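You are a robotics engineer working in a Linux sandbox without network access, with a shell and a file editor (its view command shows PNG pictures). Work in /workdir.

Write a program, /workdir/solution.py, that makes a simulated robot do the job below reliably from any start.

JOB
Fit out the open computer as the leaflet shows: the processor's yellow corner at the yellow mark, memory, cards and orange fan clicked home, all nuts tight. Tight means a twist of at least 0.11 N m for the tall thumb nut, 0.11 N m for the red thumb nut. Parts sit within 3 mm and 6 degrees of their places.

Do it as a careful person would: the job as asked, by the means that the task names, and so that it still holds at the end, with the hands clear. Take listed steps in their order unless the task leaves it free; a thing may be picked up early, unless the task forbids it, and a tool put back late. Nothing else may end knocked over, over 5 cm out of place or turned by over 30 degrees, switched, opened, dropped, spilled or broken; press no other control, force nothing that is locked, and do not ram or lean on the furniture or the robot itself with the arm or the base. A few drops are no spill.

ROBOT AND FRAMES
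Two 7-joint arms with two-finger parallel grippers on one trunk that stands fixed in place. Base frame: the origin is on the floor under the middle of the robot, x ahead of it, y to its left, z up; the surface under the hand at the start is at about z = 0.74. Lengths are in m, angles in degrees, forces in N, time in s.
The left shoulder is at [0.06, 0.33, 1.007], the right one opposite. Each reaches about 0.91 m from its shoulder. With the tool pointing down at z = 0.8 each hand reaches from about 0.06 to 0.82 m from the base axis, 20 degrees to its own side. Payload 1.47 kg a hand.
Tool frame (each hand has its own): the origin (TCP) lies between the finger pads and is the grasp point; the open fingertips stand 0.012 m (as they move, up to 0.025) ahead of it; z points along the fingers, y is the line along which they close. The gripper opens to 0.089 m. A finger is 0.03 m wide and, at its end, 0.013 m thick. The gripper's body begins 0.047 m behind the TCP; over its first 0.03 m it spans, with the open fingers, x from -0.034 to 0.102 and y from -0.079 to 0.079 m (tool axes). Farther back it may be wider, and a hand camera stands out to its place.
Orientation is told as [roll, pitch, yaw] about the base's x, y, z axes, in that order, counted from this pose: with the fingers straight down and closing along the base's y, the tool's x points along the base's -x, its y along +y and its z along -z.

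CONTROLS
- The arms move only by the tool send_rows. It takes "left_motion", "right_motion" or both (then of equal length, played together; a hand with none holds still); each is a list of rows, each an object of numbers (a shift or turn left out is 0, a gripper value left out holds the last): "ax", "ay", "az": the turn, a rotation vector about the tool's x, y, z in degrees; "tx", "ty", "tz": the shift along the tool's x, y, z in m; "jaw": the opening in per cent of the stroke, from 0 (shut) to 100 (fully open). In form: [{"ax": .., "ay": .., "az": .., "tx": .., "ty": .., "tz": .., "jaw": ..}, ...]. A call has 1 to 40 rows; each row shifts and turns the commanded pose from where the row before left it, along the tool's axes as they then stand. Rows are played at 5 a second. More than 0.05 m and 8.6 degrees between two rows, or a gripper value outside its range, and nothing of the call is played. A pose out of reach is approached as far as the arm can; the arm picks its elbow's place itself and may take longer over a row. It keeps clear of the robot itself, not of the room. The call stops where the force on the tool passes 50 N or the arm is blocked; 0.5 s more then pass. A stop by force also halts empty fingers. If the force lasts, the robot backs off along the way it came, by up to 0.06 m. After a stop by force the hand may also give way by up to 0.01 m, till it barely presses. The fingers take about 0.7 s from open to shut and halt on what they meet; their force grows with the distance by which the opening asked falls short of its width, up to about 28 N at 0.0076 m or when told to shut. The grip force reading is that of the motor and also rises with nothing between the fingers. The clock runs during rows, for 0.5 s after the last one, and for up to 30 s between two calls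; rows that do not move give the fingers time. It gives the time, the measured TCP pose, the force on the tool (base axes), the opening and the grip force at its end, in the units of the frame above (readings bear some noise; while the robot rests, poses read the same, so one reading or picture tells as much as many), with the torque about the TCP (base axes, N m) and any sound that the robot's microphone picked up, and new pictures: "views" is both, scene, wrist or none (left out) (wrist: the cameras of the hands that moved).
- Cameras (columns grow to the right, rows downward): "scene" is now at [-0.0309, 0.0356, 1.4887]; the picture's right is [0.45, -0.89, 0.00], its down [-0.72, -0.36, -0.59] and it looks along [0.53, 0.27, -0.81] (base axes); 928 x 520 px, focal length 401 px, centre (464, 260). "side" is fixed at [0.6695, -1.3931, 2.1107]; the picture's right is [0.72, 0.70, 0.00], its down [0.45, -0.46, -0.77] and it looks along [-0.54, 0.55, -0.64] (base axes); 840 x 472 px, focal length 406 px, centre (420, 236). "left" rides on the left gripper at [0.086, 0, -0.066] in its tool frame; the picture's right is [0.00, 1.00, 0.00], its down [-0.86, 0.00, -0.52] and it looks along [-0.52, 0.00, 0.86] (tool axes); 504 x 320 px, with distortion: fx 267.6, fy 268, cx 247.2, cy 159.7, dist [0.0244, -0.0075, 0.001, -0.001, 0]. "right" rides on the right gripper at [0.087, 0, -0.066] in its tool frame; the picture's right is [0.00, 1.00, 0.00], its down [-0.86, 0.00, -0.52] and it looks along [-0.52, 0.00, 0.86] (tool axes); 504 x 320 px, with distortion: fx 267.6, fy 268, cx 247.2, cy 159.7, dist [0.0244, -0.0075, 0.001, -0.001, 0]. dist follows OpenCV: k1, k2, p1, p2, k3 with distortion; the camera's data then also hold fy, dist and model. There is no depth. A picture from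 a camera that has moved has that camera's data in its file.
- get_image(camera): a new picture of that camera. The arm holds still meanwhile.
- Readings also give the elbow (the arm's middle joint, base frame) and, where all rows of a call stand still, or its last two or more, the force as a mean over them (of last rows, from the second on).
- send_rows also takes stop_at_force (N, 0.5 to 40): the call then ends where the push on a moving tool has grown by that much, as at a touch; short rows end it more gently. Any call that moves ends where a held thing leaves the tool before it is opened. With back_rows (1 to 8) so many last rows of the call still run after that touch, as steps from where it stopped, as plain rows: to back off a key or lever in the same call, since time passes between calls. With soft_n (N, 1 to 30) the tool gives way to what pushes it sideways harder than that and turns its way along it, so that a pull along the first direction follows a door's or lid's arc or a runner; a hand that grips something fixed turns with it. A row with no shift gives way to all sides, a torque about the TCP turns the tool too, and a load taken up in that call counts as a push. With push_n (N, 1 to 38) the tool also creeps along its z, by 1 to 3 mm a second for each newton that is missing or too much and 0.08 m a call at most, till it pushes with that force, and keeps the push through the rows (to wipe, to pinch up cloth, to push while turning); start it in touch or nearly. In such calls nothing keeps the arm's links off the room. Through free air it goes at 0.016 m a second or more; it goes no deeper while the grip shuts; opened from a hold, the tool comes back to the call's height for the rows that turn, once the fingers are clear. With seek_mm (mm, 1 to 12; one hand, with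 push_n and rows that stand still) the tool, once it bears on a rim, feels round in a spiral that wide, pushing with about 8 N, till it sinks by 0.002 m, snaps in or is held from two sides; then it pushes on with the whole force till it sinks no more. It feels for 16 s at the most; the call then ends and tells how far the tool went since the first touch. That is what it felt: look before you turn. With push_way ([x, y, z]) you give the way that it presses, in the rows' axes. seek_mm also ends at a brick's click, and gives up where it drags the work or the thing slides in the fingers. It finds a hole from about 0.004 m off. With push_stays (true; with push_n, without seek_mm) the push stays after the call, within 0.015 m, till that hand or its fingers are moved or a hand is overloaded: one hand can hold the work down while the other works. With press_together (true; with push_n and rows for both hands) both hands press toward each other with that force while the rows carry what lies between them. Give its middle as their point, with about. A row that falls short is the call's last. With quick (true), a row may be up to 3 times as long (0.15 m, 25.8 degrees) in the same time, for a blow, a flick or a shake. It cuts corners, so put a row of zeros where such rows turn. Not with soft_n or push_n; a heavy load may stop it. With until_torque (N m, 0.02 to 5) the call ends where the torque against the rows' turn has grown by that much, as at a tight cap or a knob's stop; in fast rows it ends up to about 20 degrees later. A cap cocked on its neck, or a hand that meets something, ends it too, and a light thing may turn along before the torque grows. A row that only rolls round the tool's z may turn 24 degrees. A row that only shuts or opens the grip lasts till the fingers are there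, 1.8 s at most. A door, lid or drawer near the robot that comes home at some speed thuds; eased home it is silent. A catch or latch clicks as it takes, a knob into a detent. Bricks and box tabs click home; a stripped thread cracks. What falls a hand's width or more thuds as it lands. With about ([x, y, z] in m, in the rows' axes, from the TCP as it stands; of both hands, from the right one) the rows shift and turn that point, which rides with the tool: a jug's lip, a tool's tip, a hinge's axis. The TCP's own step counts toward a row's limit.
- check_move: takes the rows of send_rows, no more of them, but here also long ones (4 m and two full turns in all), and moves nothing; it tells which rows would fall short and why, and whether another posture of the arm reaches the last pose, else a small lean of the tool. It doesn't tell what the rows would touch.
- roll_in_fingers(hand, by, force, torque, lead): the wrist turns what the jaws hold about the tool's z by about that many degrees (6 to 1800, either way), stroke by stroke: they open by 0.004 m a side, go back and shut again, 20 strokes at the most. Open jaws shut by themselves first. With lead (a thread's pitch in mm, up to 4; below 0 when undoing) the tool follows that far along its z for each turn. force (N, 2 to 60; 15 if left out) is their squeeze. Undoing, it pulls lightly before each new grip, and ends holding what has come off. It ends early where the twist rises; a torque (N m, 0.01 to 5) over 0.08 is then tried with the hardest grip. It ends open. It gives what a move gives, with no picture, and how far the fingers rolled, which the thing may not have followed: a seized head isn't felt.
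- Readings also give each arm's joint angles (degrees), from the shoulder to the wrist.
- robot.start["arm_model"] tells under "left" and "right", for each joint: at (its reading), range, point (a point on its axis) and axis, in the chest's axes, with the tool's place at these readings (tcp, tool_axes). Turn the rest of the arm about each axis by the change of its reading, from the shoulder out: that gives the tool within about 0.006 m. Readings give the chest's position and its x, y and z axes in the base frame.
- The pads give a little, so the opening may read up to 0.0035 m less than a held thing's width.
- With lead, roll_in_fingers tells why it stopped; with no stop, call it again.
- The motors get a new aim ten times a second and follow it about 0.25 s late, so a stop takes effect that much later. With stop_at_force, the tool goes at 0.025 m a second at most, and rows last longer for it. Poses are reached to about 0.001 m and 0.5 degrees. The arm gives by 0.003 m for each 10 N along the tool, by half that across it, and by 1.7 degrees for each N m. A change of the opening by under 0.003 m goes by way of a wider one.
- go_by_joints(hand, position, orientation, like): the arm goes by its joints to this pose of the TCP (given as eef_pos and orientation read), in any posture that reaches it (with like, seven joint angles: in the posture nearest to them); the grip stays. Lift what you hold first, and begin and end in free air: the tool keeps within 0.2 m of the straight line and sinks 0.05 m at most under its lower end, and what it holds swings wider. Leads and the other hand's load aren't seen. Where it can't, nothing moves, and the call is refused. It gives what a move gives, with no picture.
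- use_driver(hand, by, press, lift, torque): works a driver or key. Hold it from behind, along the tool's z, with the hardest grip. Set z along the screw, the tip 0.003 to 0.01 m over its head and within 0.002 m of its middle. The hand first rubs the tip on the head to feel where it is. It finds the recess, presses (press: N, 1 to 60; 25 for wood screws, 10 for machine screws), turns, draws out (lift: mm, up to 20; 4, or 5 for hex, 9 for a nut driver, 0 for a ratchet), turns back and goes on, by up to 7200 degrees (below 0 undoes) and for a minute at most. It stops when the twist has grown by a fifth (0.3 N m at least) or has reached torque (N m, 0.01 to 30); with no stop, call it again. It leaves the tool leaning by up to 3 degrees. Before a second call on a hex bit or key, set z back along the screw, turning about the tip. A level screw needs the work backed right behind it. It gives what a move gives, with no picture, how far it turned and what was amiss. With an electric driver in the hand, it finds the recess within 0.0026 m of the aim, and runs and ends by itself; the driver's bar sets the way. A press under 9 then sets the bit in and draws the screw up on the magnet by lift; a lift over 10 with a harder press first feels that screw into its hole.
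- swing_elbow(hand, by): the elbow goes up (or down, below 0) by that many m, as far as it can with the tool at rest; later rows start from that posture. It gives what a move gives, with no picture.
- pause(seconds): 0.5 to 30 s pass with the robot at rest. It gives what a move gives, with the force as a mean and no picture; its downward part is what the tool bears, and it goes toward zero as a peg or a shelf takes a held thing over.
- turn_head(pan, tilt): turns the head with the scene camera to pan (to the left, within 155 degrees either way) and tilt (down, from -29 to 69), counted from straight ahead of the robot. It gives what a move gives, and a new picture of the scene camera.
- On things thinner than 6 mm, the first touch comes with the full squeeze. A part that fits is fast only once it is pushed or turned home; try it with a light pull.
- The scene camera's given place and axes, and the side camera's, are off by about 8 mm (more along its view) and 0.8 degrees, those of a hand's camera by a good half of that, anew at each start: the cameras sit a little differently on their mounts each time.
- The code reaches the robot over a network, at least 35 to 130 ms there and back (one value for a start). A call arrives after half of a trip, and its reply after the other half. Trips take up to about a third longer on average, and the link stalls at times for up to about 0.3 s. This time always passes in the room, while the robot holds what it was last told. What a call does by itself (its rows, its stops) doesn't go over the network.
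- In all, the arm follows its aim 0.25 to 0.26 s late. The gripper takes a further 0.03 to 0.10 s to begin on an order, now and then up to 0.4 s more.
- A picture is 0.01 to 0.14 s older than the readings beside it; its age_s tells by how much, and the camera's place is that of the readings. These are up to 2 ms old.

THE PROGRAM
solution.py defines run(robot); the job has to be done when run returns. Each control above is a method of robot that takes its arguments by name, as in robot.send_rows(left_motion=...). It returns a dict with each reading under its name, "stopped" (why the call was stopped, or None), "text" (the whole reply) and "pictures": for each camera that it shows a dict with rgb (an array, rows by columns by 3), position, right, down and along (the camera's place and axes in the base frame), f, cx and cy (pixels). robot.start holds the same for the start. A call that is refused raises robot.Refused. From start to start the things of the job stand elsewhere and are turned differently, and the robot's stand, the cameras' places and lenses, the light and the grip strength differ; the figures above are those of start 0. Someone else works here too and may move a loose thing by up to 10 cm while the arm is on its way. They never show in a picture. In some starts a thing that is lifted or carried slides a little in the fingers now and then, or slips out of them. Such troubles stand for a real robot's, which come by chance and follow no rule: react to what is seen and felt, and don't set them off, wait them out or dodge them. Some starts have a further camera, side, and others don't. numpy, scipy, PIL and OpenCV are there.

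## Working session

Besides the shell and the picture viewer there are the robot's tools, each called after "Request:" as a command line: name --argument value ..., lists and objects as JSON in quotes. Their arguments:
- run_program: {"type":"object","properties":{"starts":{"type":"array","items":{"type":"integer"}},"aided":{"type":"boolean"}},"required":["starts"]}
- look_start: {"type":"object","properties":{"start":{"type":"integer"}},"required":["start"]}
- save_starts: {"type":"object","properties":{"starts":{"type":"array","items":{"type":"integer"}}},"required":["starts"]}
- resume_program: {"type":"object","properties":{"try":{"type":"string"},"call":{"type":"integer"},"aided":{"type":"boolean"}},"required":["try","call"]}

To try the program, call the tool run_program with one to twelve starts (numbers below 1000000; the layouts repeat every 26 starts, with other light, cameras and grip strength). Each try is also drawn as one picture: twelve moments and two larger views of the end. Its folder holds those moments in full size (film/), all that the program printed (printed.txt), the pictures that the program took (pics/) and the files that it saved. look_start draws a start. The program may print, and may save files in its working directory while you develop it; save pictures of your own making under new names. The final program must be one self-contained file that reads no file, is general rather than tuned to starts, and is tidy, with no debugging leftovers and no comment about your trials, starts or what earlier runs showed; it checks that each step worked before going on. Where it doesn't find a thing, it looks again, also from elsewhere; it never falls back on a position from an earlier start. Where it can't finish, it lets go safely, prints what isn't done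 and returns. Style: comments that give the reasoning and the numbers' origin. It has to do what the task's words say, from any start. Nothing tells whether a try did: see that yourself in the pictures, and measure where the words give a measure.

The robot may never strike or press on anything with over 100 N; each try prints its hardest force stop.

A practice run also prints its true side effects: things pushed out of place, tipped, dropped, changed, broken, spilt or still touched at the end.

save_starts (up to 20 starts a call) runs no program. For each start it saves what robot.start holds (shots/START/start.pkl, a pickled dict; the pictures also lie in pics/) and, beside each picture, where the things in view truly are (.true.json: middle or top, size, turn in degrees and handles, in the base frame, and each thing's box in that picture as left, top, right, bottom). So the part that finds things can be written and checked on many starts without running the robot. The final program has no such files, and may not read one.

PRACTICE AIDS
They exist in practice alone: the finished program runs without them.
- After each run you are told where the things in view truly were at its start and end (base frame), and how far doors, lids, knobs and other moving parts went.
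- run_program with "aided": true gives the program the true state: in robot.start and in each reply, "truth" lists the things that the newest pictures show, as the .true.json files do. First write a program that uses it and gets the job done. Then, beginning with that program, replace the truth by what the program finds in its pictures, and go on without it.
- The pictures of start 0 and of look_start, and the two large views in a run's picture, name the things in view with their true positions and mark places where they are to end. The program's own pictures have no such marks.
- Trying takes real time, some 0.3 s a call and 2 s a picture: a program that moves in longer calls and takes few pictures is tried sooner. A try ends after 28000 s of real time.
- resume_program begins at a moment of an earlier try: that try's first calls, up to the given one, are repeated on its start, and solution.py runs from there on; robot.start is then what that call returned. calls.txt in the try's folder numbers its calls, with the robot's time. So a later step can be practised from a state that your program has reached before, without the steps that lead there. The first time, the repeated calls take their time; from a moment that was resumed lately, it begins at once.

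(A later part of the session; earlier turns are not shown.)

```bash
cd /workdir; cat src/80_work.py
```

```text
# -------------------------------------------------------------------- working
NEAR = 45  # the last look at a part is taken this far back from the grip
TOUCH = 4  # N; the least push that the noise of the force reading does not fake
TIGHT = 0.16  # N m; the task asks for 0.11
PITCH = 0.8  # mm a turn, for both kinds of nut
MISHAPS = 12  # in one step, before the work is given up


class Worker:
    """Takes the parts home, one step of the leaflet after the other."""

    def __init__(self, robot):
        self.bench = Bench(robot)
        self.eyes = Eyes(self.bench)
        self.in_the_way = None  # a part that is only being moved aside
        self.tries = 0  # how often the part in the hand has been tried in its place with this grip

    def opening(self, tool, width, thing):
        """As wide as the things round about allow, for the gripper at this pose."""
        fixed = self.bench.obstacles(thing)
        room = {spare: gaps(tool[None], width + 2 * spare - 6, fixed)[0] for spare in (8, 6, 4.5, 3)}
        return width + 2 * max(room, key=lambda spare: min(room[spare], 3, room[3] - 0.2))

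    def close_in(self, hand, thing, grip):
        """Bring the open fingers round the thing, with two looks on the way; returns whether they touched."""
        bench, views = self.bench, []
        goal = planned = bench.place(thing) @ grip['T']
        hand.jaw(grip['width'] + 9 if thing.hand else self.opening(goal, grip['width'], thing))
        gate = goal @ pose(-APART * Z) if thing.hand else bench.gate(hand, goal @ pose(-(NEAR + 20) * Z), -goal[:3, 2])
        bench.travel(hand, gate, goal, alone=not thing.hand)
        thing.sure = False
        for _ in range(2):
            views.append(self.eyes.look(hand))
            self.eyes.locate(thing, views)
            if KINDS[thing.model].round and not thing.hand:  # how a nut is spun does not show
                thing.T = thing.T @ spin(Z, turn_of(inverse(thing.T) @ planned @ inverse(grip['T']))[2])
            goal = bench.place(thing) @ grip['T']
            if norm((goal - planned)[:3, 3]) > 8 or norm(turn_of(inverse(goal) @ planned)) > 9:
                raise Mishap(f'the {thing.model.name} stands otherwise than it did')
            near = goal @ pose(-NEAR * Z)
            if norm((near - hand.aim)[:3, 3]) > 1.2 and hand.slide(near, TOUCH):
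                raise Mishap(f'the hand met something on its way to the {thing.model.name}')
        # Under a thin part that lies flat, and where the table is near, the fingertips feel their way down.
        shut, now = (fingers(width).at(goal).corners()[..., 2].min() for width in (grip['width'], hand.width))
        feel = not thing.hand and (shut < TABLE + 4 or grip['thin'] and np.abs(thing.T[2, :3]).max() > 0.998)
        deeper = min(shut - TABLE, 4) + now - shut + 3.5 if feel else 1.5 * (grip['thin'] and not thing.hand)
        touched = hand.slide(goal @ pose(deeper * Z), TOUCH, step=2.5)
        if touched and (inverse(goal) @ hand.tool)[2, 3] < -4.5:
            raise Mishap(f'the fingers met something before they were round the {thing.model.name}')
        return touched

    def take(self, hand, thing, grip):
        """Grip a thing that lies somewhere or that the other hand holds, and see how it sits in the fingers."""
        bench, giver = self.bench, thing.hand
        thing.failed.append((hand, grip))
        touched = self.close_in(hand, thing, grip)
        opening = hand.width
        if touched and grip['thin']:  # the tips stay down on what bears the part while they shut
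            hand.send([{}, {}, {'jaw': 0}, {}, {}, {}, {}], **hand.pushing(3, hand.aim[:3, 2]))
        else:
            hand.jaw(0)
        # The pads give by up to 3.5 mm, and on the processor they end on its lid, which is 5 mm narrower.
        if not -3.5 - 3.5 * (thing.model is PROCESSOR) < hand.width - grip['width'] < 3:
            hand.jaw(opening)
            raise Mishap(f'the fingers did not shut on the {thing.model.name} as they should')
        T = inverse(grip['T'])
        T = shifted(T, (inverse(hand.tool) @ bench.place(thing) - T)[:3, 3] * (1, 0, 1))
        if giver:
            giver.load = None
        hand.hold(thing, grip, T)
        thing.failed.pop()
        self.tries = 0
        if giver:
            giver.jaw(giver.width + 7)
        bench.rise(giver or hand)
        self.eyes.locate(thing, [self.eyes.look(hand)])

    def release(self, hand):
        """Let go and back off; returns the thing."""
        thing = hand.let_go()
        hand.jaw(self.opening(hand.tool, hand.width, thing))
        if hand.slide(hand.aim @ pose(-NEAR * Z), 8, step=5):
            raise Mishap(f'the fingers caught on something as they left the {thing.model.name}')
        return thing

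    def put_down(self, hand, part):
        bench, thing = self.bench, hand.load
        goal = part @ inverse(thing.T)
        bench.travel(hand, bench.gate(hand, goal, Z), goal)
        view = self.eyes.look(hand)
        self.eyes.locate(thing, [view])
        goal = part @ inverse(thing.T)
        if hand.slide(shifted(goal, 14 * Z), TOUCH) or hand.slide(shifted(goal, -5 * Z), TOUCH, 1.5) and hand.tool[2, 3] > goal[2, 3] + 7:
            self.eyes.review([view])
            self.eyes.identify([view], bench.things, part[:3, 3])
            raise Mishap(f'the {thing.model.name} met something on its way down')
        self.release(hand)
        thing.T = at_rest(thing)
        bench.rise(hand)

    def insert(self, hand, home):
        """Put the load into its place, given in the case's frame."""
        bench, thing = self.bench, hand.load
        kind, views = KINDS[thing.model], []
        self.tries += 1
        if kind.round:  # a nut is turned back first, so that the wrist has room to start it
            joints, strain = hand.arm.postures((bench.case.T @ home @ inverse(thing.T))[None])
            home = home @ spin(Z, hand.arm.roll_sign * joints[0, strain.argmin(), 6] + 120)

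        def goal(height):
            return shifted(bench.case.T @ home @ inverse(thing.T), height * Z)

        def seated():
            return hand.heard('snap') if kind.clicks else (hand.tool - goal(0))[2, 3] < kind.fall + 4

        bench.travel(hand, bench.gate(hand, goal(kind.depth + 25), Z), goal(0))
        for height in (12, 6):
            views.append(self.eyes.look(hand))
            self.eyes.locate(thing, views[-1:])
            self.eyes.locate(bench.case, views)
            above = goal((hand.aim - goal(0))[2, 3])
            if (norm((above - hand.aim)[:3, 3]) > 2 and hand.slide(above, TOUCH)) or hand.slide(goal(kind.depth + height), TOUCH):
                raise Mishap(f'the {thing.model.name} met something above its place')
        hand.slide(goal(-1.5), TOUCH, step=1 + kind.depth / 25)
        if kind.round:
            self.start_nut(hand, goal(kind.depth))
        else:
            if not (kind.clicks and seated()):
                hand.send([{}] * 8, soft_n=2, **hand.pushing(kind.push))
            if not seated():
                hand.send([{}] * 3, seek_mm=4, **hand.pushing(kind.push))
                if not seated():
                    raise Mishap(f'the {thing.model.name} did not go in')
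                hand.send([{}] * 6, soft_n=1, **hand.pushing(3))  # the fingers give way till they no longer press sideways
        thing.fast = kind.round or kind.clicks
        self.release(hand)
        views = [self.eyes.look(hand)]
        bench.rise(hand)
        share = self.eyes.locate_seated(thing, views + [self.eyes.look(hand)], home @ pose((kind.depth - 1) * kind.round * Z))
        # Two views from above cannot tell a processor that rides on its socket's rim from one that is in.
        thing.sure = share > 0.3 and self.is_home(thing, home) and thing.model is not PROCESSOR

    def start_nut(self, hand, on_stud):
        """Give the nut its first turns without letting go; a light pull then shows whether it has caught."""
        nut = hand.load
        if self.tries > 1:
            hand.send([{}] * 3, seek_mm=3, **hand.pushing(6))
        if abs((hand.tool - on_stud)[2, 3]) > 4:
            raise Mishap(f'the {nut.model.name} is not on its stud')
        path = hand.aim @ nut.T @ spin(Z, np.linspace(0, -240, 31)[1:]) @ inverse(nut.T)
        hand.follow(path, **hand.pushing(3))
        height = hand.tool[2, 3]
        hand.send([{}] * 6, **hand.pushing(3, Z))
        if hand.tool[2, 3] > height + 3.5:
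            raise Mishap(f'the {nut.model.name} did not catch its thread')

    def reach_nut(self, nut):
        """Put the open fingers round a nut on its stud, with the wrist in the middle of its range."""
        grips = KINDS[nut.model].grips
        grips = grips[grips['T'][:, 2, 2] < -0.999]
        nut.T = levelled(nut)
        hand = min(self.bench.hands, key=lambda h: h.arm.excess(nut.T @ grips['T'][0])[0] > -20)
        grip = grips[np.abs(hand.arm.postures(nut.T @ grips['T'])[0][:, 0, 6]).argmin()]
        self.close_in(hand, nut, grip)
        return hand, grip

    def screw(self, nut, home, turns):
        """Run a started nut down by so many turns, or until it is tight; returns whether it is tight and home."""
        bench = self.bench
        hand, grip = self.reach_nut(nut)
        for _ in range(int(turns / 2.5)):
            hand.call('roll_in_fingers', hand=hand.name, by=900, force=20, torque=TIGHT, lead=PITCH)
            if hand.heard('hold nothing'):
                raise Mishap(f'the {nut.model.name} is not between the fingers')
            if tight := hand.heard('rose to the torque'):
                break
            # The tool drifts by a mm or two in each call: back onto the nut's axis, as it is now rolled.
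            nut.T = shifted(nut.T, -min(2.5 * PITCH, self.miss(nut, home)[0][2]) * Z)
            nut.seat = inverse(bench.case.T) @ nut.T
            hand.go(frame(-Z, unit(hand.tool[:3, 1] * (1, 1, 0)), (nut.T @ grip['T'])[:3, 3]), hand.joints)
        bench.rise(hand)
        self.eyes.locate_nut(nut, [self.eyes.look(hand)], home)
        return tight and self.miss(nut, home)[0][2] < 3

    def unscrew(self, nut):
        """Take off a nut that is cocked or turns idly; the hand is left holding it."""
        hand, grip = self.reach_nut(nut)
        nut.seat, nut.fast = None, False
        for _ in range(3):
            hand.call('roll_in_fingers', hand=hand.name, by=-1200, force=20, torque=2 * TIGHT, lead=-PITCH)
            if abs(hand.width - grip['width']) < 2.5:
                hand.hold(nut, grip, inverse(grip['T']))
                break
        self.bench.rise(hand)

    def miss(self, thing, home):
        """How far a part is from its place, in mm (case axes) and in degrees."""
        kind = KINDS[thing.model]
        errors = inverse(self.bench.case.T @ home @ kind.turns) @ thing.T
        turn = angle(errors[0, :3, 2], Z) if kind.round else norm(turn_of(errors)).min()
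        return (inverse(self.bench.case.T) @ thing.T - home)[:3, 3], turn

    def is_home(self, thing, home):
        """The task allows 3 mm and 6 degrees; a click or a caught thread is surer than a picture.

        The processor must lie flat, or the heat sink will not.
        """
        kind, (shift, turn) = KINDS[thing.model], self.miss(thing, home)
        shift[2] = max(shift[2] - kind.depth * kind.round, 0)
        if kind.clicks or kind.round:
            return thing.fast and norm(shift) < 4.5 and turn < 8
        return norm(shift) < 2.7 and turn < 5.5 and (thing.model is not PROCESSOR or turn < 3 and shift[2] < 1.3)

    def press(self, thing, home):
        """With shut fingertips, press a part that is nearly home until it clicks, or rub it round till it drops in."""
        bench, kind = self.bench, KINDS[thing.model]
        top = apply(thing.T, thing.model.skin[thing.model.normal[:, 2] > 0.9])
        top = np.append(top[:, :2].mean(0), top[:, 2].max())
        tools = shifted(spin(Z, range(0, 360, 30)) @ DOWN, top + fingertip(0) * Z)
        grips = np.array([(T, 0, 0, False) for T in inverse(thing.T) @ tools], GRIP)
        costs = ease(thing.T, grips, bench.obstacles(thing), bench.hands) + [[0], [OTHER_HAND]]
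        h, g = np.unravel_index(costs.argmin(), costs.shape)
        hand, goal, thing.sure = bench.hands[h], tools[g], False
        hand.jaw(0)
        bench.travel(hand, bench.gate(hand, goal, Z), goal)
        if not hand.slide(shifted(goal, 8 * Z), TOUCH):
            hand.slide(shifted(goal, -8 * Z), TOUCH, 1.5)
        toward = -bench.case.T[:3, :2] @ self.miss(thing, home)[0][:2]
        circles = 2 * spin(Z, np.arange(24) * 30)[:, :3, 0] + np.outer(np.minimum(np.arange(24) / 6, 1), toward)
        hand.follow(shifted(np.tile(hand.aim, (24, 1, 1)), circles * (not kind.clicks)), **hand.pushing(kind.push))
        # A part that takes the whole push at the height of its seat without a click has clicked before.
        thing.fast = kind.clicks and (hand.heard('snap') or self.miss(thing, home)[0][2] < 1)
        bench.rise(hand)

    def carry_on(self, hand, plan):
        """Do the cheapest thing with the part in the hand."""
        bench, thing = self.bench, hand.load
        if thing.model is not plan.model or thing is self.in_the_way:
            cost, part = Plan(bench, thing.model, dict(STEPS)[thing.model]).spot(hand, aside=True)
            self.in_the_way = None
        else:
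            inserts = plan.insert_costs(grip_of(hand))[bench.hands.index(hand), :, 0] + FAILED * self.tries
            cost, part = plan.spot(hand) if inserts.min() > plan.regrip.min() else (np.inf, None)
            if min(inserts.min(), cost) > plan.hand_over + 4:
                plan.allow_handover()
                price, meeting, grip = plan.meeting(hand)
                if price < min(inserts.min(), cost):
                    plan.hand_over += 8  # so that it is not passed to and fro
                    goal = meeting @ inverse(thing.T)
                    bench.travel(hand, goal, goal @ pose(-APART * Z))
                    return self.take(bench.other(hand), thing, grip)
                cost, part = plan.spot(hand)
            if inserts.min() < cost:
                return self.insert(hand, plan.home @ plan.kind.turns[inserts.argmin()])
        if part is None:
            cost, part = plan.spot(hand, aside=True)
        if part is None:
            raise Mishap(f'there is no place to put the {thing.model.name}')
        self.put_down(hand, part)

    def fetch(self, plan):
        """Take the part of the planned kind that is easiest to get, or else what lies in its way."""
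        bench = self.bench
        things = [t for t in bench.things if t.model is plan.model and t.seat is None]
        found = [t for t in things if t.T is not None]
        if not found:
            return self.eyes.inspect(things[0])
        picks = [(*plan.pick(t), t) for t in found]
        if min(pick[0] for pick in picks) > plan.hand_over + 4:
            plan.allow_handover()
            picks = [(*plan.pick(t), t) for t in found]
        cost, hand, grip, thing = min(picks, key=lambda pick: pick[0] + 20 * len(self.lying_on(pick[3])))
        if not thing.sure:
            return self.eyes.inspect(thing)
        others = self.lying_on(thing)
        if not others and cost > plan.hand_over + 20:
            loose = [t for t in bench.known if t.model.loose and t.seat is None and t is not thing]
            others = [t for t in loose if norm((t.T - thing.T)[:3, 3]) < 220 and plan.pick(thing, t)[0] < cost - 12]
        for other in others:
            if not other.sure:
                return self.eyes.inspect(other)
            price, helper, hold = Plan(bench, other.model, dict(STEPS)[other.model]).pick(other, aside=True)
            if np.isfinite(price):
                self.in_the_way = other
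                return self.take(helper, other, hold)
        if not np.isfinite(cost):
            thing.sure = False
            raise Mishap(f'there is no way to grip the {thing.model.name}')
        self.take(hand, thing, grip)

    def lying_on(self, thing):
        """The loose things that it would carry along if it were lifted."""
        return [t for t in self.bench.known if t.model.loose and t.seat is None and t is not thing and clearance(
            thing.model.solids, shifted(thing.T, 5 * Z), t.model.solids.at(t.T), 100 * Z)[0] < -2.5]

    def recover(self):
        """Get both hands up; a load that will not come along is left where it is."""
        for hand in sorted(self.bench.hands, key=lambda h: h.load is not None):
            try:
                self.bench.rise(hand)
            except Mishap:
                if hand.load:
                    hand.let_go()
                    hand.jaw(hand.width + 6)
                hand.slide(self.bench.gate(hand, hand.aim, Z), 25)

    def near_home(self, model, home):
        """The part of this model that is in that place, or nearly so."""
        for thing in self.bench.known:
            if thing.model is model and not thing.hand:
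                shift, turn = self.miss(thing, home)
                if norm(shift) < 10 and turn < 15:
                    return thing

    def fit_part(self, model, home):
        """Look, plan, act and check until a part of this model is in that place; returns the part."""
        bench, plan, mishaps, pressed, self.in_the_way = self.bench, None, 0, 0, None
        for _ in range(5 * MISHAPS):
            holder = next((hand for hand in bench.hands if hand.load), None)
            try:
                if not bench.case.sure:
                    self.eyes.inspect(bench.case)
                    bench.carry_seated()
                    continue
                plan, there = plan or Plan(bench, model, home), self.near_home(model, home)
                if holder:
                    self.carry_on(holder, plan)
                elif there and there.seat is not None:
                    return there
                elif there and not there.sure:
                    self.eyes.inspect_seated(there, home)
                elif there and self.is_home(there, home):
                    there.seat = inverse(bench.case.T) @ there.T
                    return there
                elif there and pressed < 2 and not plan.kind.round:
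                    pressed += 1
                    self.press(there, home)
                elif there and plan.kind.round:
                    self.unscrew(there)
                else:
                    pressed = 0
                    self.fetch(plan)
            except Mishap as mishap:
                print(f'{model.name}: {mishap}')
                self.recover()
                if (mishaps := mishaps + 1) == MISHAPS:
                    break
                plan = None
        raise Mishap(f'the {model.name} could not be put in')

    def fasten(self, model, home, turns=12.5):
        """Start a nut and run it down: by a few turns, or until it is tight."""
        for _ in range(5):
            nut = self.fit_part(model, home)
            try:
                if self.screw(nut, home, turns) or turns < 10:
                    return
                nut.seat, nut.fast = None, False
                raise Mishap('it is not tight in its place')
            except Mishap as mishap:
                print(f'{model.name}: {mishap}')
                nut.seat, nut.sure = None, False
                self.recover()
        raise Mishap(f'a {model.name} could not be tightened')

    def do(self, step):
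        """One nut alone would tilt what it holds, so the first of a pair stops short of tight.

        Tightening either may ease the other, so both are tried again once the second is down.
        """
        model, home = STEPS[step]
        if not KINDS[model].round:
            self.fit_part(model, home)
        elif STEPS[step - 1][0] is not model:
            self.fasten(model, home, 5)
        else:
            for place in (home, STEPS[step - 1][1], home):
                self.fasten(model, place)

    def stand_clear(self):
        """Put down whatever is still in a hand, and take the hands away."""
        for hand in sorted(self.bench.hands, key=lambda h: h.load is None):
            for _ in range(3):
                try:
                    if hand.load:
                        plan = Plan(self.bench, hand.load.model, dict(STEPS)[hand.load.model])
                        self.in_the_way = hand.load
                        self.carry_on(hand, plan)
                    self.bench.park(hand)
                    break
                except Mishap:
                    self.recover()


def run(robot):
    worker, done = Worker(robot), 0
    try:
        worker.eyes.survey()
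        for done in range(len(STEPS)):
            worker.do(done)
        print('All parts are in their places and all nuts are tight.')
    except Mishap as mishap:
        print(f'Stopped because {mishap}. Not done:', ', '.join(model.name for model, _ in STEPS[done:]))
    worker.stand_clear()
```

```bash
cd /workdir; cat src/50_arms.py src/55_parts.py src/60_bench.py
```

```text
# ----------------------------------------------------------------------- arms
DOWN = np.diag([-1.0, 1, -1, 1])  # the tool at roll, pitch and yaw 0
STROKE = 89.0
MOUNT = pose((86.4, 0, -65.7), -31.14 * Y) @ spin(Z, 90)  # where the robot takes a hand's camera to be


class Mishap(Exception):
    """A step went otherwise than planned; the work loop looks again and plans anew."""


class Refusal(Mishap):
    """The robot would not take an order, and nothing moved."""


def tool_pose(position, angles):
    return pose(position, Rotation.from_euler('xyz', angles, degrees=True).as_rotvec(degrees=True)) @ DOWN


def camera_pose(picture):
    along = unit(np.array(picture['along']))
    return frame(along, unit(np.cross(along, picture['right'])), 1000 * np.array(picture['position']))


def gripper(width):
    return Solids.join([fingers(min(width, STROKE)), palm(width), CAMERA])


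def limb(start, end, radius):
    way = unit(end - start)
    across = unit(np.cross(way, np.eye(3)[np.abs(way).argmin()]))
    return rod(ANY, radius, 0, 0, (-radius, norm(end - start) + radius)).at(frame(way, across, start))


class Arm:
    """The kinematics of one arm, from the robot's own model of it."""

    def __init__(self, start, name):
        model = start['arm_model'][name]
        chest = frame(*np.array(start['chest axes'])[[2, 1]], 1000 * np.array(start['chest position']))
        self.at, self.limits = np.array(model['at']), np.array(model['range']).T
        self.points = apply(chest, 1000 * np.array(model['point']))
        self.axes = unit(np.array(model['axis']) @ chest[:3, :3].T)
        self.first = chest @ frame(*np.array(model['tool_axes'])[[2, 1]], 1000 * np.array(model['tcp']))
        self.shoulder, elbow, wrist = self.points[[1, 3, 5]]
        self.roll_sign = np.sign(self.axes[6] @ self.first[:3, 2])
        forearm = self.axes[4] * np.sign(self.axes[4] @ (wrist - elbow))
        # Upper arm, forearm and wrist, each by the index of the last joint that moves it.
        self.limbs = {2: limb(self.shoulder, elbow, 60), 3: limb(wrist - 340 * forearm, wrist, 48),
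                      5: limb(wrist, self.first[:3, 3] - 247 * self.first[:3, 2], 45)}

    def links(self, joints):
        """How each of the seven links is displaced at these joint angles."""
        steps = pose(self.points) @ pose(turn=(joints - self.at)[..., None] * self.axes) @ pose(-self.points)
        return np.stack(list(itertools.accumulate(np.moveaxis(steps, -3, 0), np.matmul)), -3)

    def tool(self, joints):
        return self.links(joints)[..., 6, :, :] @ self.first

    def solids(self, joints):
        links = self.links(joints)
        return Solids.join([solid.at(links[k]) for k, solid in self.limbs.items()])

    def excess(self, tools):
        """How far the poses are out of reach, and the way from the shoulder to their wrists.

        The wrist lies 247 mm behind the TCP and 76 mm off the tool's axis.  The straight arm
        is 649 mm long; 643 leaves the elbow bent by some 15 degrees.
        """
        wrist = tools[..., :3, 3] - 247 * tools[..., :3, 2] - self.shoulder
        along = np.sum(wrist * tools[..., :3, 2], -1)
        return np.hypot(along, norm(np.cross(wrist, tools[..., :3, 2])) - 76) - 643, wrist

    def within_reach(self, tools):
        excess, wrist = self.excess(tools)
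        return shifted(tools, -1.1 * np.maximum(excess, 0)[..., None] * unit(wrist * (1, 1, 0)))

    def postures(self, tools):
        """For each pose, joint angles with three places of the elbow, and their strain (inf: none).

        Five joints set the TCP and the tool's axis (damped least squares); the last one rolls it.
        """
        excess, wrist = self.excess(tools)
        joints = np.tile([[-0.8 * swivel, 17, swivel, 92, 0, 69, 0] for swivel in (0, 25, -25)], (len(tools), 1, 1))
        joints[..., 0] += np.degrees(np.arctan2(wrist[:, 1:2], wrist[:, :1])) * np.sign(self.axes[0, 2])
        goal, free = tools[:, None], np.array([1, 1, 0, 1, 1, 1, 0])[:, None]
        for _ in range(18):
            links = self.links(joints)
            now = links[..., 6:, :, :] @ self.first
            axes = np.einsum('...kij,kj->...ki', links[..., :3, :3], self.axes)
            points = np.einsum('...kij,kj->...ki', links[..., :3, :3], self.points) + links[..., :3, 3]
            J = free * np.concatenate([np.cross(axes, now[..., :3, 3] - points), np.cross(axes, 250 * now[..., :3, 2])], -1)
            miss = goal - now[..., 0, :, :]
            miss = np.concatenate([miss[..., :3, 3], 250 * miss[..., :3, 2]], -1)
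            step = np.degrees(np.linalg.solve(J @ np.swapaxes(J, -1, -2) + 100 * np.eye(7), J @ miss[..., None])[..., 0])
            joints += step / np.maximum(np.abs(step).max(-1, keepdims=True) / 30, 1)
        roll = inverse(self.tool(joints)) @ goal
        joints[..., 6] = self.roll_sign * np.degrees(np.arctan2(roll[..., 1, 0], roll[..., 0, 0]))
        # Rows need some room in every joint, and a wrist that is neither straight nor folded up.
        valid = ((norm(miss) < 3) & (excess[:, None] < 1)
                 & (np.abs(joints - self.limits.mean(0)) < np.ptp(self.limits, axis=0) / 2 - 12).all(-1))
        strain = (np.abs(joints[..., 2]) / 100 + np.interp(joints[..., 5], (-20, 5, 30, 115, 140), (9, 2, 0, 0, 9))
                  + np.interp(np.abs(joints[..., 4]), (70, 140), (0, 2)) + np.interp(excess, (-33, -8, 0), (0, 0.7, 1.5))[:, None])
        return joints, np.where(valid & (strain < 9), strain, np.inf)

    def course(self, *tools):
        """As postures, for the first of several stacks of poses that rows have to pass through."""
        joints, strain = (a.reshape(len(tools), -1, *a.shape[1:]) for a in self.postures(np.vstack(tools)))
        return joints[0], np.where(np.ptp(joints, axis=0).max(-1) < 100, strain.mean(0), np.inf)


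class Hand:
    """One arm with its gripper and camera.  `readings` is shared by both hands."""

    def __init__(self, robot, name, readings):
        self.robot, self.name, self.readings = robot, name, readings
        self.arm = Arm(robot.start, name)
        self.aim = self.tool  # the commanded pose, from which rows count
        self.mount, self.gain = MOUNT.copy(), np.ones(3)
        self.load = self.grip = None

    @property
    def tool(self):
        return tool_pose(1000 * np.array(self.readings[self.name + '_eef_pos']), self.readings[self.name + '_orientation'])

    @property
    def joints(self):
        return np.array(self.readings[self.name + '_joint angles'])

    @property
    def width(self):
        return float(np.clip(1000 * self.readings[self.name + '_width'], 0, STROKE))

    def body(self):
        """The gripper and its load, in the tool's frame."""
        return Solids.join([gripper(self.width)] + ([self.load.model.solids.at(self.load.T)] if self.load else []))

    def heard(self, words):
        return words in self.readings['text']

    def hold(self, thing, grip, T):
        self.load, self.grip = thing, grip
        thing.hand, thing.T, thing.seat, thing.fast, thing.views = self, T, None, False, []

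    def let_go(self):
        thing, self.load = self.load, None
        thing.hand, thing.T, thing.sure = None, self.tool @ thing.T, False
        return thing

    def call(self, control, aim=None, **arguments):
        """Give an order that moves this hand, by plan to `aim`; returns whether it was stopped."""
        try:
            self.readings.update(getattr(self.robot, control)(**arguments))
        except self.robot.Refused as reason:
            raise Refusal(f'the robot refused: {reason}') from reason
        stopped = bool(self.readings['stopped'])
        self.aim = self.tool if stopped or aim is None else aim
        if self.load and (self.heard('left the tool') or self.width < self.grip['width'] * 0.4):
            thing = self.let_go()
            thing.lose()
            raise Mishap(f'the {thing.model.name} slipped out of the fingers')
        return stopped

    def send(self, rows, aim=None, **more):
        return self.call('send_rows', aim, **{self.name + '_motion': rows}, **more)

    def go(self, goal, joints):
        angles = Rotation.from_matrix((goal @ DOWN)[:3, :3]).as_euler('xyz', degrees=True)
        if self.call('go_by_joints', goal, hand=self.name, position=(goal[:3, 3] / 1000).tolist(),
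                     orientation=angles.tolist(), like=joints.tolist()):
            raise Mishap('the arm was stopped on its way')

    def follow(self, path, **more):
        """Play rows through these poses; where the tool may give way, its aim is where it ends."""
        steps = inverse(np.vstack([self.aim[None], path[:-1]])) @ path
        rows = [dict(zip(('tx', 'ty', 'tz', 'ax', 'ay', 'az'), row))
                for row in np.hstack([steps[:, :3, 3] / 1000, turn_of(steps)]).tolist()]
        return self.send(rows, None if 'push_n' in more else path[-1], **more)

    def slide(self, goal, touch=None, step=10, **more):
        """Go straight to the goal in rows of `step` mm; returns whether a push of `touch` N stopped it."""
        way = difference(goal, self.aim)
        count = min(int(max(norm(way[:3]) / step, norm(way[3:]) / 6)) + 1, 40)
        path = self.arm.within_reach(nudged(self.aim, np.outer(np.arange(1, count + 1) / count, way)))
        return self.follow(path, **more, **({'stop_at_force': touch} if touch else {}))

    def jaw(self, width):
        self.send([{'jaw': float(min(100 * width / STROKE, 100))}], self.aim)

    def pushing(self, force, way=-Z):
        """The arguments for a call that keeps up this force in this direction (base axes)."""
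        return dict(push_n=force, push_way=(way @ self.aim[:3, :3]).tolist())

    def picture(self):
        return self.robot.get_image(camera=self.name)['pictures'][self.name]
# ------------------------------------------------------------- handling parts
# A grip is the tool's pose in a part's frame.  One on a block under 7 mm high is `thin`:
# there the fingertips feel for what bears the part.
GRIP = np.dtype([('T', float, (4, 4)), ('width', float), ('cost', float), ('thin', bool)])
PAD = np.array([(x, 0, z) for x in np.arange(-14, 15, 2) for z in np.arange(-29, 0, 2)])  # from the tip


def pinch(model, across, sides, x, y, z, depths=(9, 14, 22, 32), spins=(0,)):
    """Grips that close along `across` on this block of the model and come in from its `sides`."""
    block = box(ANY, x, y, z)
    half, middle = block.half[0], block.T[0, :3, 3]
    width, grips = 2 * half @ np.abs(across), []
    for side in sides:
        along = np.cross(across, side)
        deep, long = 2 * half @ np.abs(side), half @ np.abs(along)
        offsets = (0,) if long < 12 or deep < 5 else np.array([0, -1, 1]) * (8 if long < 28 else long - 16)
        for depth, lean, offset, sign in itertools.product(
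                set(np.minimum(depths, deep - (1.5 if deep < 7 else 3))), np.radians(range(-60, 61, 15)), offsets, (1, -1)):
            tip = frame(along * np.sin(lean) - side * np.cos(lean), sign * across,
                        middle + side * (deep / 2 - depth + 14 * abs(np.sin(lean))))
            pad = apply(tip, PAD) - middle
            pad = pad[pad @ side < deep / 2]
            shift = along * (offset - np.mean(pad @ along))
            area = 4 * np.sum(np.abs((pad + shift) @ along) < long)
            cost = 60 / np.sqrt(area) + abs(offset) / 50 + abs(lean) / 2  # a wide patch holds best
            grips.append((shifted(tip, shift) @ pose(-fingertip(width) * Z), width, cost, deep < 7))
    grips = np.array(grips, GRIP)
    grips = grips[clearance(gripper(width + 1), grips['T'], model.solids, -60 * grips['T'][:, :3, 2]) > 0.15]
    grips, count = np.tile(grips, len(spins)), len(grips)
    grips['T'] = spin(Z, np.repeat(spins, count)) @ grips['T']
    return grips


class Kind:
    """How one kind of part is handled.

    pinches  the arguments of pinch() for each block that can be gripped
    rests    its axes that may point up when it is put down on the table
    depth    how far it sinks into its place, in mm
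    push     the force that seats it, in N; with `clicks`, until it clicks
    fall     from how far above its seat it may be let go, in mm
    lean     the most that the tool may lean while putting it in, in degrees
    turns    the turns about z under which it fits its place alike
    twins    other turns under which it looks and fits alike
    """

    def __init__(self, model, pinches, rests, depth, push=6, clicks=False, fall=1.5, lean=45, turns=(0, 180), twins=()):
        self.grips = np.concatenate([pinch(model, *arguments) for arguments in pinches])
        self.grips['cost'] -= self.grips['cost'].min()
        self.depth, self.push, self.clicks, self.fall, self.lean = depth, push, clicks, fall, lean
        self.turns, self.twins = spin(Z, turns), pose(turn=[0 * Z, *twins])
        self.rests = np.array([at_rest(Thing(model, inverse(frame(up, np.roll(up, 2))))) for up in rests])
        self.round = len(turns) > 4
        self.pairs = None  # the cost of a handover from each grip to each other one, once it is needed


AXES = (Z, -Z, X, -X, Y, -Y)
ABOUT_Y, ROUND = AXES[:4], range(0, 180, 30)
KINDS = {model: Kind(model, *arguments, **more) for model, arguments, more in (
    (PROCESSOR, ([(across, (Z, -Z), 19, 19, 2.25) for across in (X, Y)], (Z, -Z), 4),
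     dict(push=3, fall=4, lean=0, turns=(0,))),
    (SINK, ([(across, (Z, -Z), 27, 27, (-11, 17.6), (14, 22)) for across in (X, Y)], (Z, -Z), 8.5), dict(lean=30)),
    (TALL_NUT, ([(Y, (Z, X, -X), 8.7, 8.7, (7, 23), (22,), ROUND)], (Z, X), 6), dict(lean=0, turns=range(0, 360, 30))),
    (RED_NUT, ([(Y, (Z,), 10.5, 10.5, (-4.5, 9.5), (22,), ROUND), (Y, (-Z, X, -X), 10.5, 10.5, (-10, 9.5), (22,), ROUND)],
               (Z, -Z, X), 6), dict(lean=0, turns=range(0, 360, 30))),
    (TOP_FAN, ([(across, (Z, -Z), 29.7, 29.7, 9.4, (14,)) for across in (X, Y)], AXES, 5),
     dict(push=15, clicks=True, lean=30, turns=(0, 90, 180, 270))),
    (MEMORY, ([(X, (Z,), 3.1, 42, (-9, 16.5), (14, 20)), (X, (-Z, Y, -Y), 3.1, 66.2, (-9, 16.5), (14, 20)),
               (Z, (X, -X), 3.1, 66.2, 16.5)], (X, -X), 4),
     dict(push=15, clicks=True, lean=30)),
    (NETWORK, ([(Y, (Z, -Z, X), (-1.9, 24), (-1.6, 6.4), (-2.4, 23.3), (14, 22)),
                (X, (-Y,), (-36.5, 24), (-1.6, 4.8), (-2.4, 23.3)), (X, (Y,), 36.5, (-4, 6.4), 24),
                (Z, (Y,), (2, 23.2), (-4, 6.4), (-32, 28))], (-Y,), 4), dict(push=15, clicks=True, turns=(0,))),
    (GRAPHICS, ([(Y, (Z, -Z, X), (-42, 52), (-8.4, 6.4), (-20, 24.6), (14, 22, 32)),
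                 (Z, (-Y,), (-42, 52), (-8.3, 4.8), (-20, 24.6), (14,)),
                 (Z, (Y,), (-33.9, 49.1), (-6, 6.4), (-32, 27.7))], (Y, -Y), 4), dict(push=15, clicks=True, turns=(0,))),
    (CASE_FAN, ([(X, (Z, Y, -Y), 12.4, 29.5, 29.6, (14, 22, 32)), (Y, (Z, X, -X), 12.4, 29.5, 29.6, (14, 22))], AXES, 20),
     dict(fall=3, twins=(90 * X, 180 * X, -90 * X))),
    (DISK, ([(Y, ABOUT_Y, 50, 4.75, 35, (14, 22, 32)), (Z, (Y, -Y), 50, 4.75, 35)], (Y, -Y), 25), dict(fall=9)),
    (BAR, ([(X, (Z, -Z), 9, 60, 5.05), (Z, (X, -X), 9, 40, 5.05, (14,))], ABOUT_Y, 16), dict(fall=3, twins=(180 * X,))),
    (SUPPLY, ([(Y, ABOUT_Y, 74.8, 20.05, 41, (22, 32, 42)), (Z, (Y, -Y), 74.8, 20.05, 41, (32,))], AXES, 17), dict(fall=3)))}

# The leaflet's steps: each part with the place of its middle in the case's frame.  Of the disks
# the middle one goes first, while there is still room for the fingers on both sides of it.
STEPS = [(model, pose(home)) for model, home in (
    (PROCESSOR, (*SOCKET, 17)), (SINK, (*SOCKET, 37)), (TALL_NUT, (-31, 7.6, 50)), (TALL_NUT, (-131, 7.6, 50)),
    (TOP_FAN, (*SOCKET, 60.5)), (MEMORY, (-1.7, 7.6, 31)), (MEMORY, (22.3, 7.6, 31)),
    (NETWORK, (-124.7, -118.4, 46)), (GRAPHICS, (-88.5, -74.3, 46)),
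    (CASE_FAN, (121.3, -16.4, 37)), (CASE_FAN, (121.3, -92.9, 37)),
    (DISK, (94.3, 69.7, 42)), (DISK, (94.3, 45.7, 42)), (DISK, (94.3, 93.7, 42)), (BAR, (66.3, 69.7, 82)),
    (RED_NUT, (66.3, 21.5, 97)), (RED_NUT, (66.3, 117.9, 97)), (SUPPLY, (-80.8, 102, 48)))]
# ------------------------------------------------------------------ the bench
HIGH = TABLE + 120  # hands travel above this; the tallest things, the red nuts, end 107 mm up
APART = 140  # go_by_joints refuses to bring the two hands much closer than this
FAR = 3000
FLOOR, CLUTTER = (box(ANY, FAR, FAR, (0, top)) for top in (TABLE, HIGH - 12))
PARKED = {'left': tool_pose((350, 550, 1120), (0, 0, 90)), 'right': tool_pose((300, -350, 1150), (0, 0, 90))}
# Three poses from which the left camera takes in all of the table ahead of its shoulder.
OVERVIEW = [tool_pose((455, 275, 1100), (0, 0, 40)), tool_pose((485, 355, 1100), (0, 0, -40)),
            tool_pose((480, 300, 1110), (0, 20, 180))]
VIEW_TURNS = (spin(Z, range(0, 360, 30))[:, None]
              @ pose(turn=[-15 * Y, 0 * Y, 15 * Y, 30 * Y, 10 * Y + 20 * X, 10 * Y - 20 * X]) @ DOWN).reshape(-1, 4, 4)
# Joint steps that lift the tool and that draw it in, both without tilting it.
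LIFT, TUCK = np.array([[0, -1, 0, 0, 0, 1, 0], [0, -1, 0, 1, 0, 0, 0]])


class Bench:
    """Both hands and all that is known of the table, with the ways to move among it."""

    def __init__(self, robot):
        readings = dict(robot.start)
        self.robot = robot
        self.hands = self.left, self.right = [Hand(robot, name, readings) for name in PARKED]
        self.case, self.leaflet, self.rack = Thing(CASE), Thing(LEAFLET), Thing(RACK)
        self.things = [self.case, self.leaflet, self.rack] + [Thing(model) for model in (  # the large ones are sought first
            PEG_BOARD, *sorted((model for model, _ in STEPS), key=lambda m: -m.area * len(m.skin)))]
        self.trunk = Solids.join([rod(ANY, 75, *hand.arm.shoulder[:2], (0, 900)) for hand in self.hands])
        self.room = Solids.join([FLOOR, self.trunk])
        self.x = self.y = None  # the table's extent

    @property
    def known(self):
        return [t for t in self.things if t.T is not None]

    def other(self, hand):
        return self.hands[hand is self.left]

    def place(self, thing):
        return thing.place({hand: hand.tool for hand in self.hands})

    def carry_seated(self):
        for thing in self.things:
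            if thing.seat is not None:
                thing.T = self.case.T @ thing.seat

    def obstacles(self, *but):
        solids = [t.model.solids.at(t.T) for t in self.known if t not in but and not t.hand]
        if self.x is not None and self.leaflet.T is None:  # it leans somewhere at the back of the table
            solids.append(box(ANY, (self.x[0] + 430, FAR), FAR, TABLE + 310))
        return Solids.join([self.room] + solids)

    def under_leaflet(self, spot):
        return self.leaflet.T is not None and clearance(box(ANY, 3, 3, 3), pose(spot), solids_of([self.leaflet]), 300 * Z)[0] < 0

    def set_table(self, table):
        """Keep out of what stands round the table: walls, a cabinet and the next table's things."""
        self.things[:int(self.x is not None)] = [table]
        self.x, self.y = (x0, x1), (y0, y1) = np.array([table.model.corners.min(0), table.model.corners.max(0)]).T[:2]
        self.room = Solids.join([
            FLOOR, self.trunk, box(ANY, (x1, FAR), FAR, FAR), box(ANY, FAR, (y1 + 20, FAR), FAR),
            box(ANY, (-FAR, x0 - 150), (y1 - 330, FAR), TABLE + 160), box(ANY, FAR, (-FAR, y0 - 85), TABLE + 12),
            box(ANY, (x0 + 295, FAR), (-FAR, y0 - 45), TABLE + 65), box(ANY, (x0 + 315, FAR), (-FAR, y0 - 70), TABLE + 235)])

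    def passable(self, hand, start, end, fixed):
        """Whether the arm gets from one posture to the other, clear of everything.

        go_by_joints would take another way if this one strayed by 200 mm or sank by 50 mm.
        """
        share = np.linspace(0, 1, int(np.abs(end - start).max() / 4) + 3)[:, None]
        links = hand.arm.links(start + share * (end - start))
        tools = links[:, 6] @ hand.arm.first
        path = tools[:, :3, 3]
        if (norm(path - path[0] - share * (path[-1] - path[0])).max() > 150 or path[:, 2].min() < path[[0, -1], 2].min() - 35
                or np.any((end < hand.arm.limits[0]) | (end > hand.arm.limits[1]))):
            return False
        gaps = np.min([clearance(hand.body(), tools, fixed), *(clearance(hand.arm.limbs[k], links[:, k], fixed) for k in (3, 5))], 0)
        return gaps.min() > min(8, gaps[0] - 1, gaps[-1] - 1) and gaps[-1] > 0

    def travel(self, hand, goal, *then, alone=True):
        """Take the hand through free air to the goal, in a posture from which rows reach the poses `then`.

        If it works `alone`, the other hand is parked first.
        """
        other = self.other(hand)
        if alone:
            self.park(other)
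        fixed = Solids.join([CLUTTER, self.obstacles(), other.body().at(other.tool), other.arm.solids(other.joints)])
        ends, strain = (a[0] for a in hand.arm.course(*(T[None] for T in (goal, *then))))
        strain = strain + np.abs(ends - hand.joints).max(1) / 200
        detours = [lift * LIFT + tuck * TUCK for tuck in (0, 20, 40) for lift in (0, 6, 14)]
        routes = [(0, ())] + list(itertools.product(detours, ((0.5,), (0, 0.5, 1))))
        for end in ends[np.argsort(strain)[:np.isfinite(strain).sum()]]:
            for detour, shares in routes:
                stops = [hand.joints + share * (end - hand.joints) + detour for share in shares]
                if all(self.passable(hand, a, b, fixed) for a, b in zip([hand.joints] + stops, stops + [end])):
                    try:
                        for stop in stops:
                            hand.go(hand.arm.tool(stop), stop)
                        return hand.go(goal, end)
                    except Refusal:
                        if len(stops) > 1:  # refused even from close by: it is the posture, not the way
                            break
        # The robot may have turned a joint right round; it finds its own way back, near where the tool is.
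        above = hand.arm.within_reach(shifted(hand.aim, 60 * Z + 30 * unit(hand.arm.shoulder - hand.aim[:3, 3])))
        usual = hand.arm.postures(above[None])[0][0, 0]
        if np.abs(usual - hand.joints)[:6].max() > 120:
            hand.go(above, usual)
        raise Mishap('there is no free way for the arm')

    def park(self, hand):
        if norm(hand.tool[:3, 3] - PARKED[hand.name][:3, 3]) > 20:
            self.travel(hand, PARKED[hand.name], alone=False)

    def gate(self, hand, tool, way):
        """The pose along `way` from the tool pose at which the hand and its load are high enough to travel."""
        low = apply(tool, hand.body().corners().reshape(-1, 3))[:, 2].min()
        return hand.arm.within_reach(shifted(tool, way * max(HIGH + 4 - low, 0) / max(way[2], 0.4)))

    def rise(self, hand):
        """Up to travelling height: a load goes straight up, empty fingers back along their own axis."""
        beside = not hand.load and norm((hand.aim - self.other(hand).aim)[:3, 3]) < APART - 20
        gate = self.gate(hand, hand.aim @ pose(-APART * beside * Z), Z if hand.load else -hand.aim[:3, 2])
        if norm((gate - hand.aim)[:3, 3]) > 6 and hand.slide(gate, touch=16):
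            raise Mishap('the hand caught on something as it rose')
```

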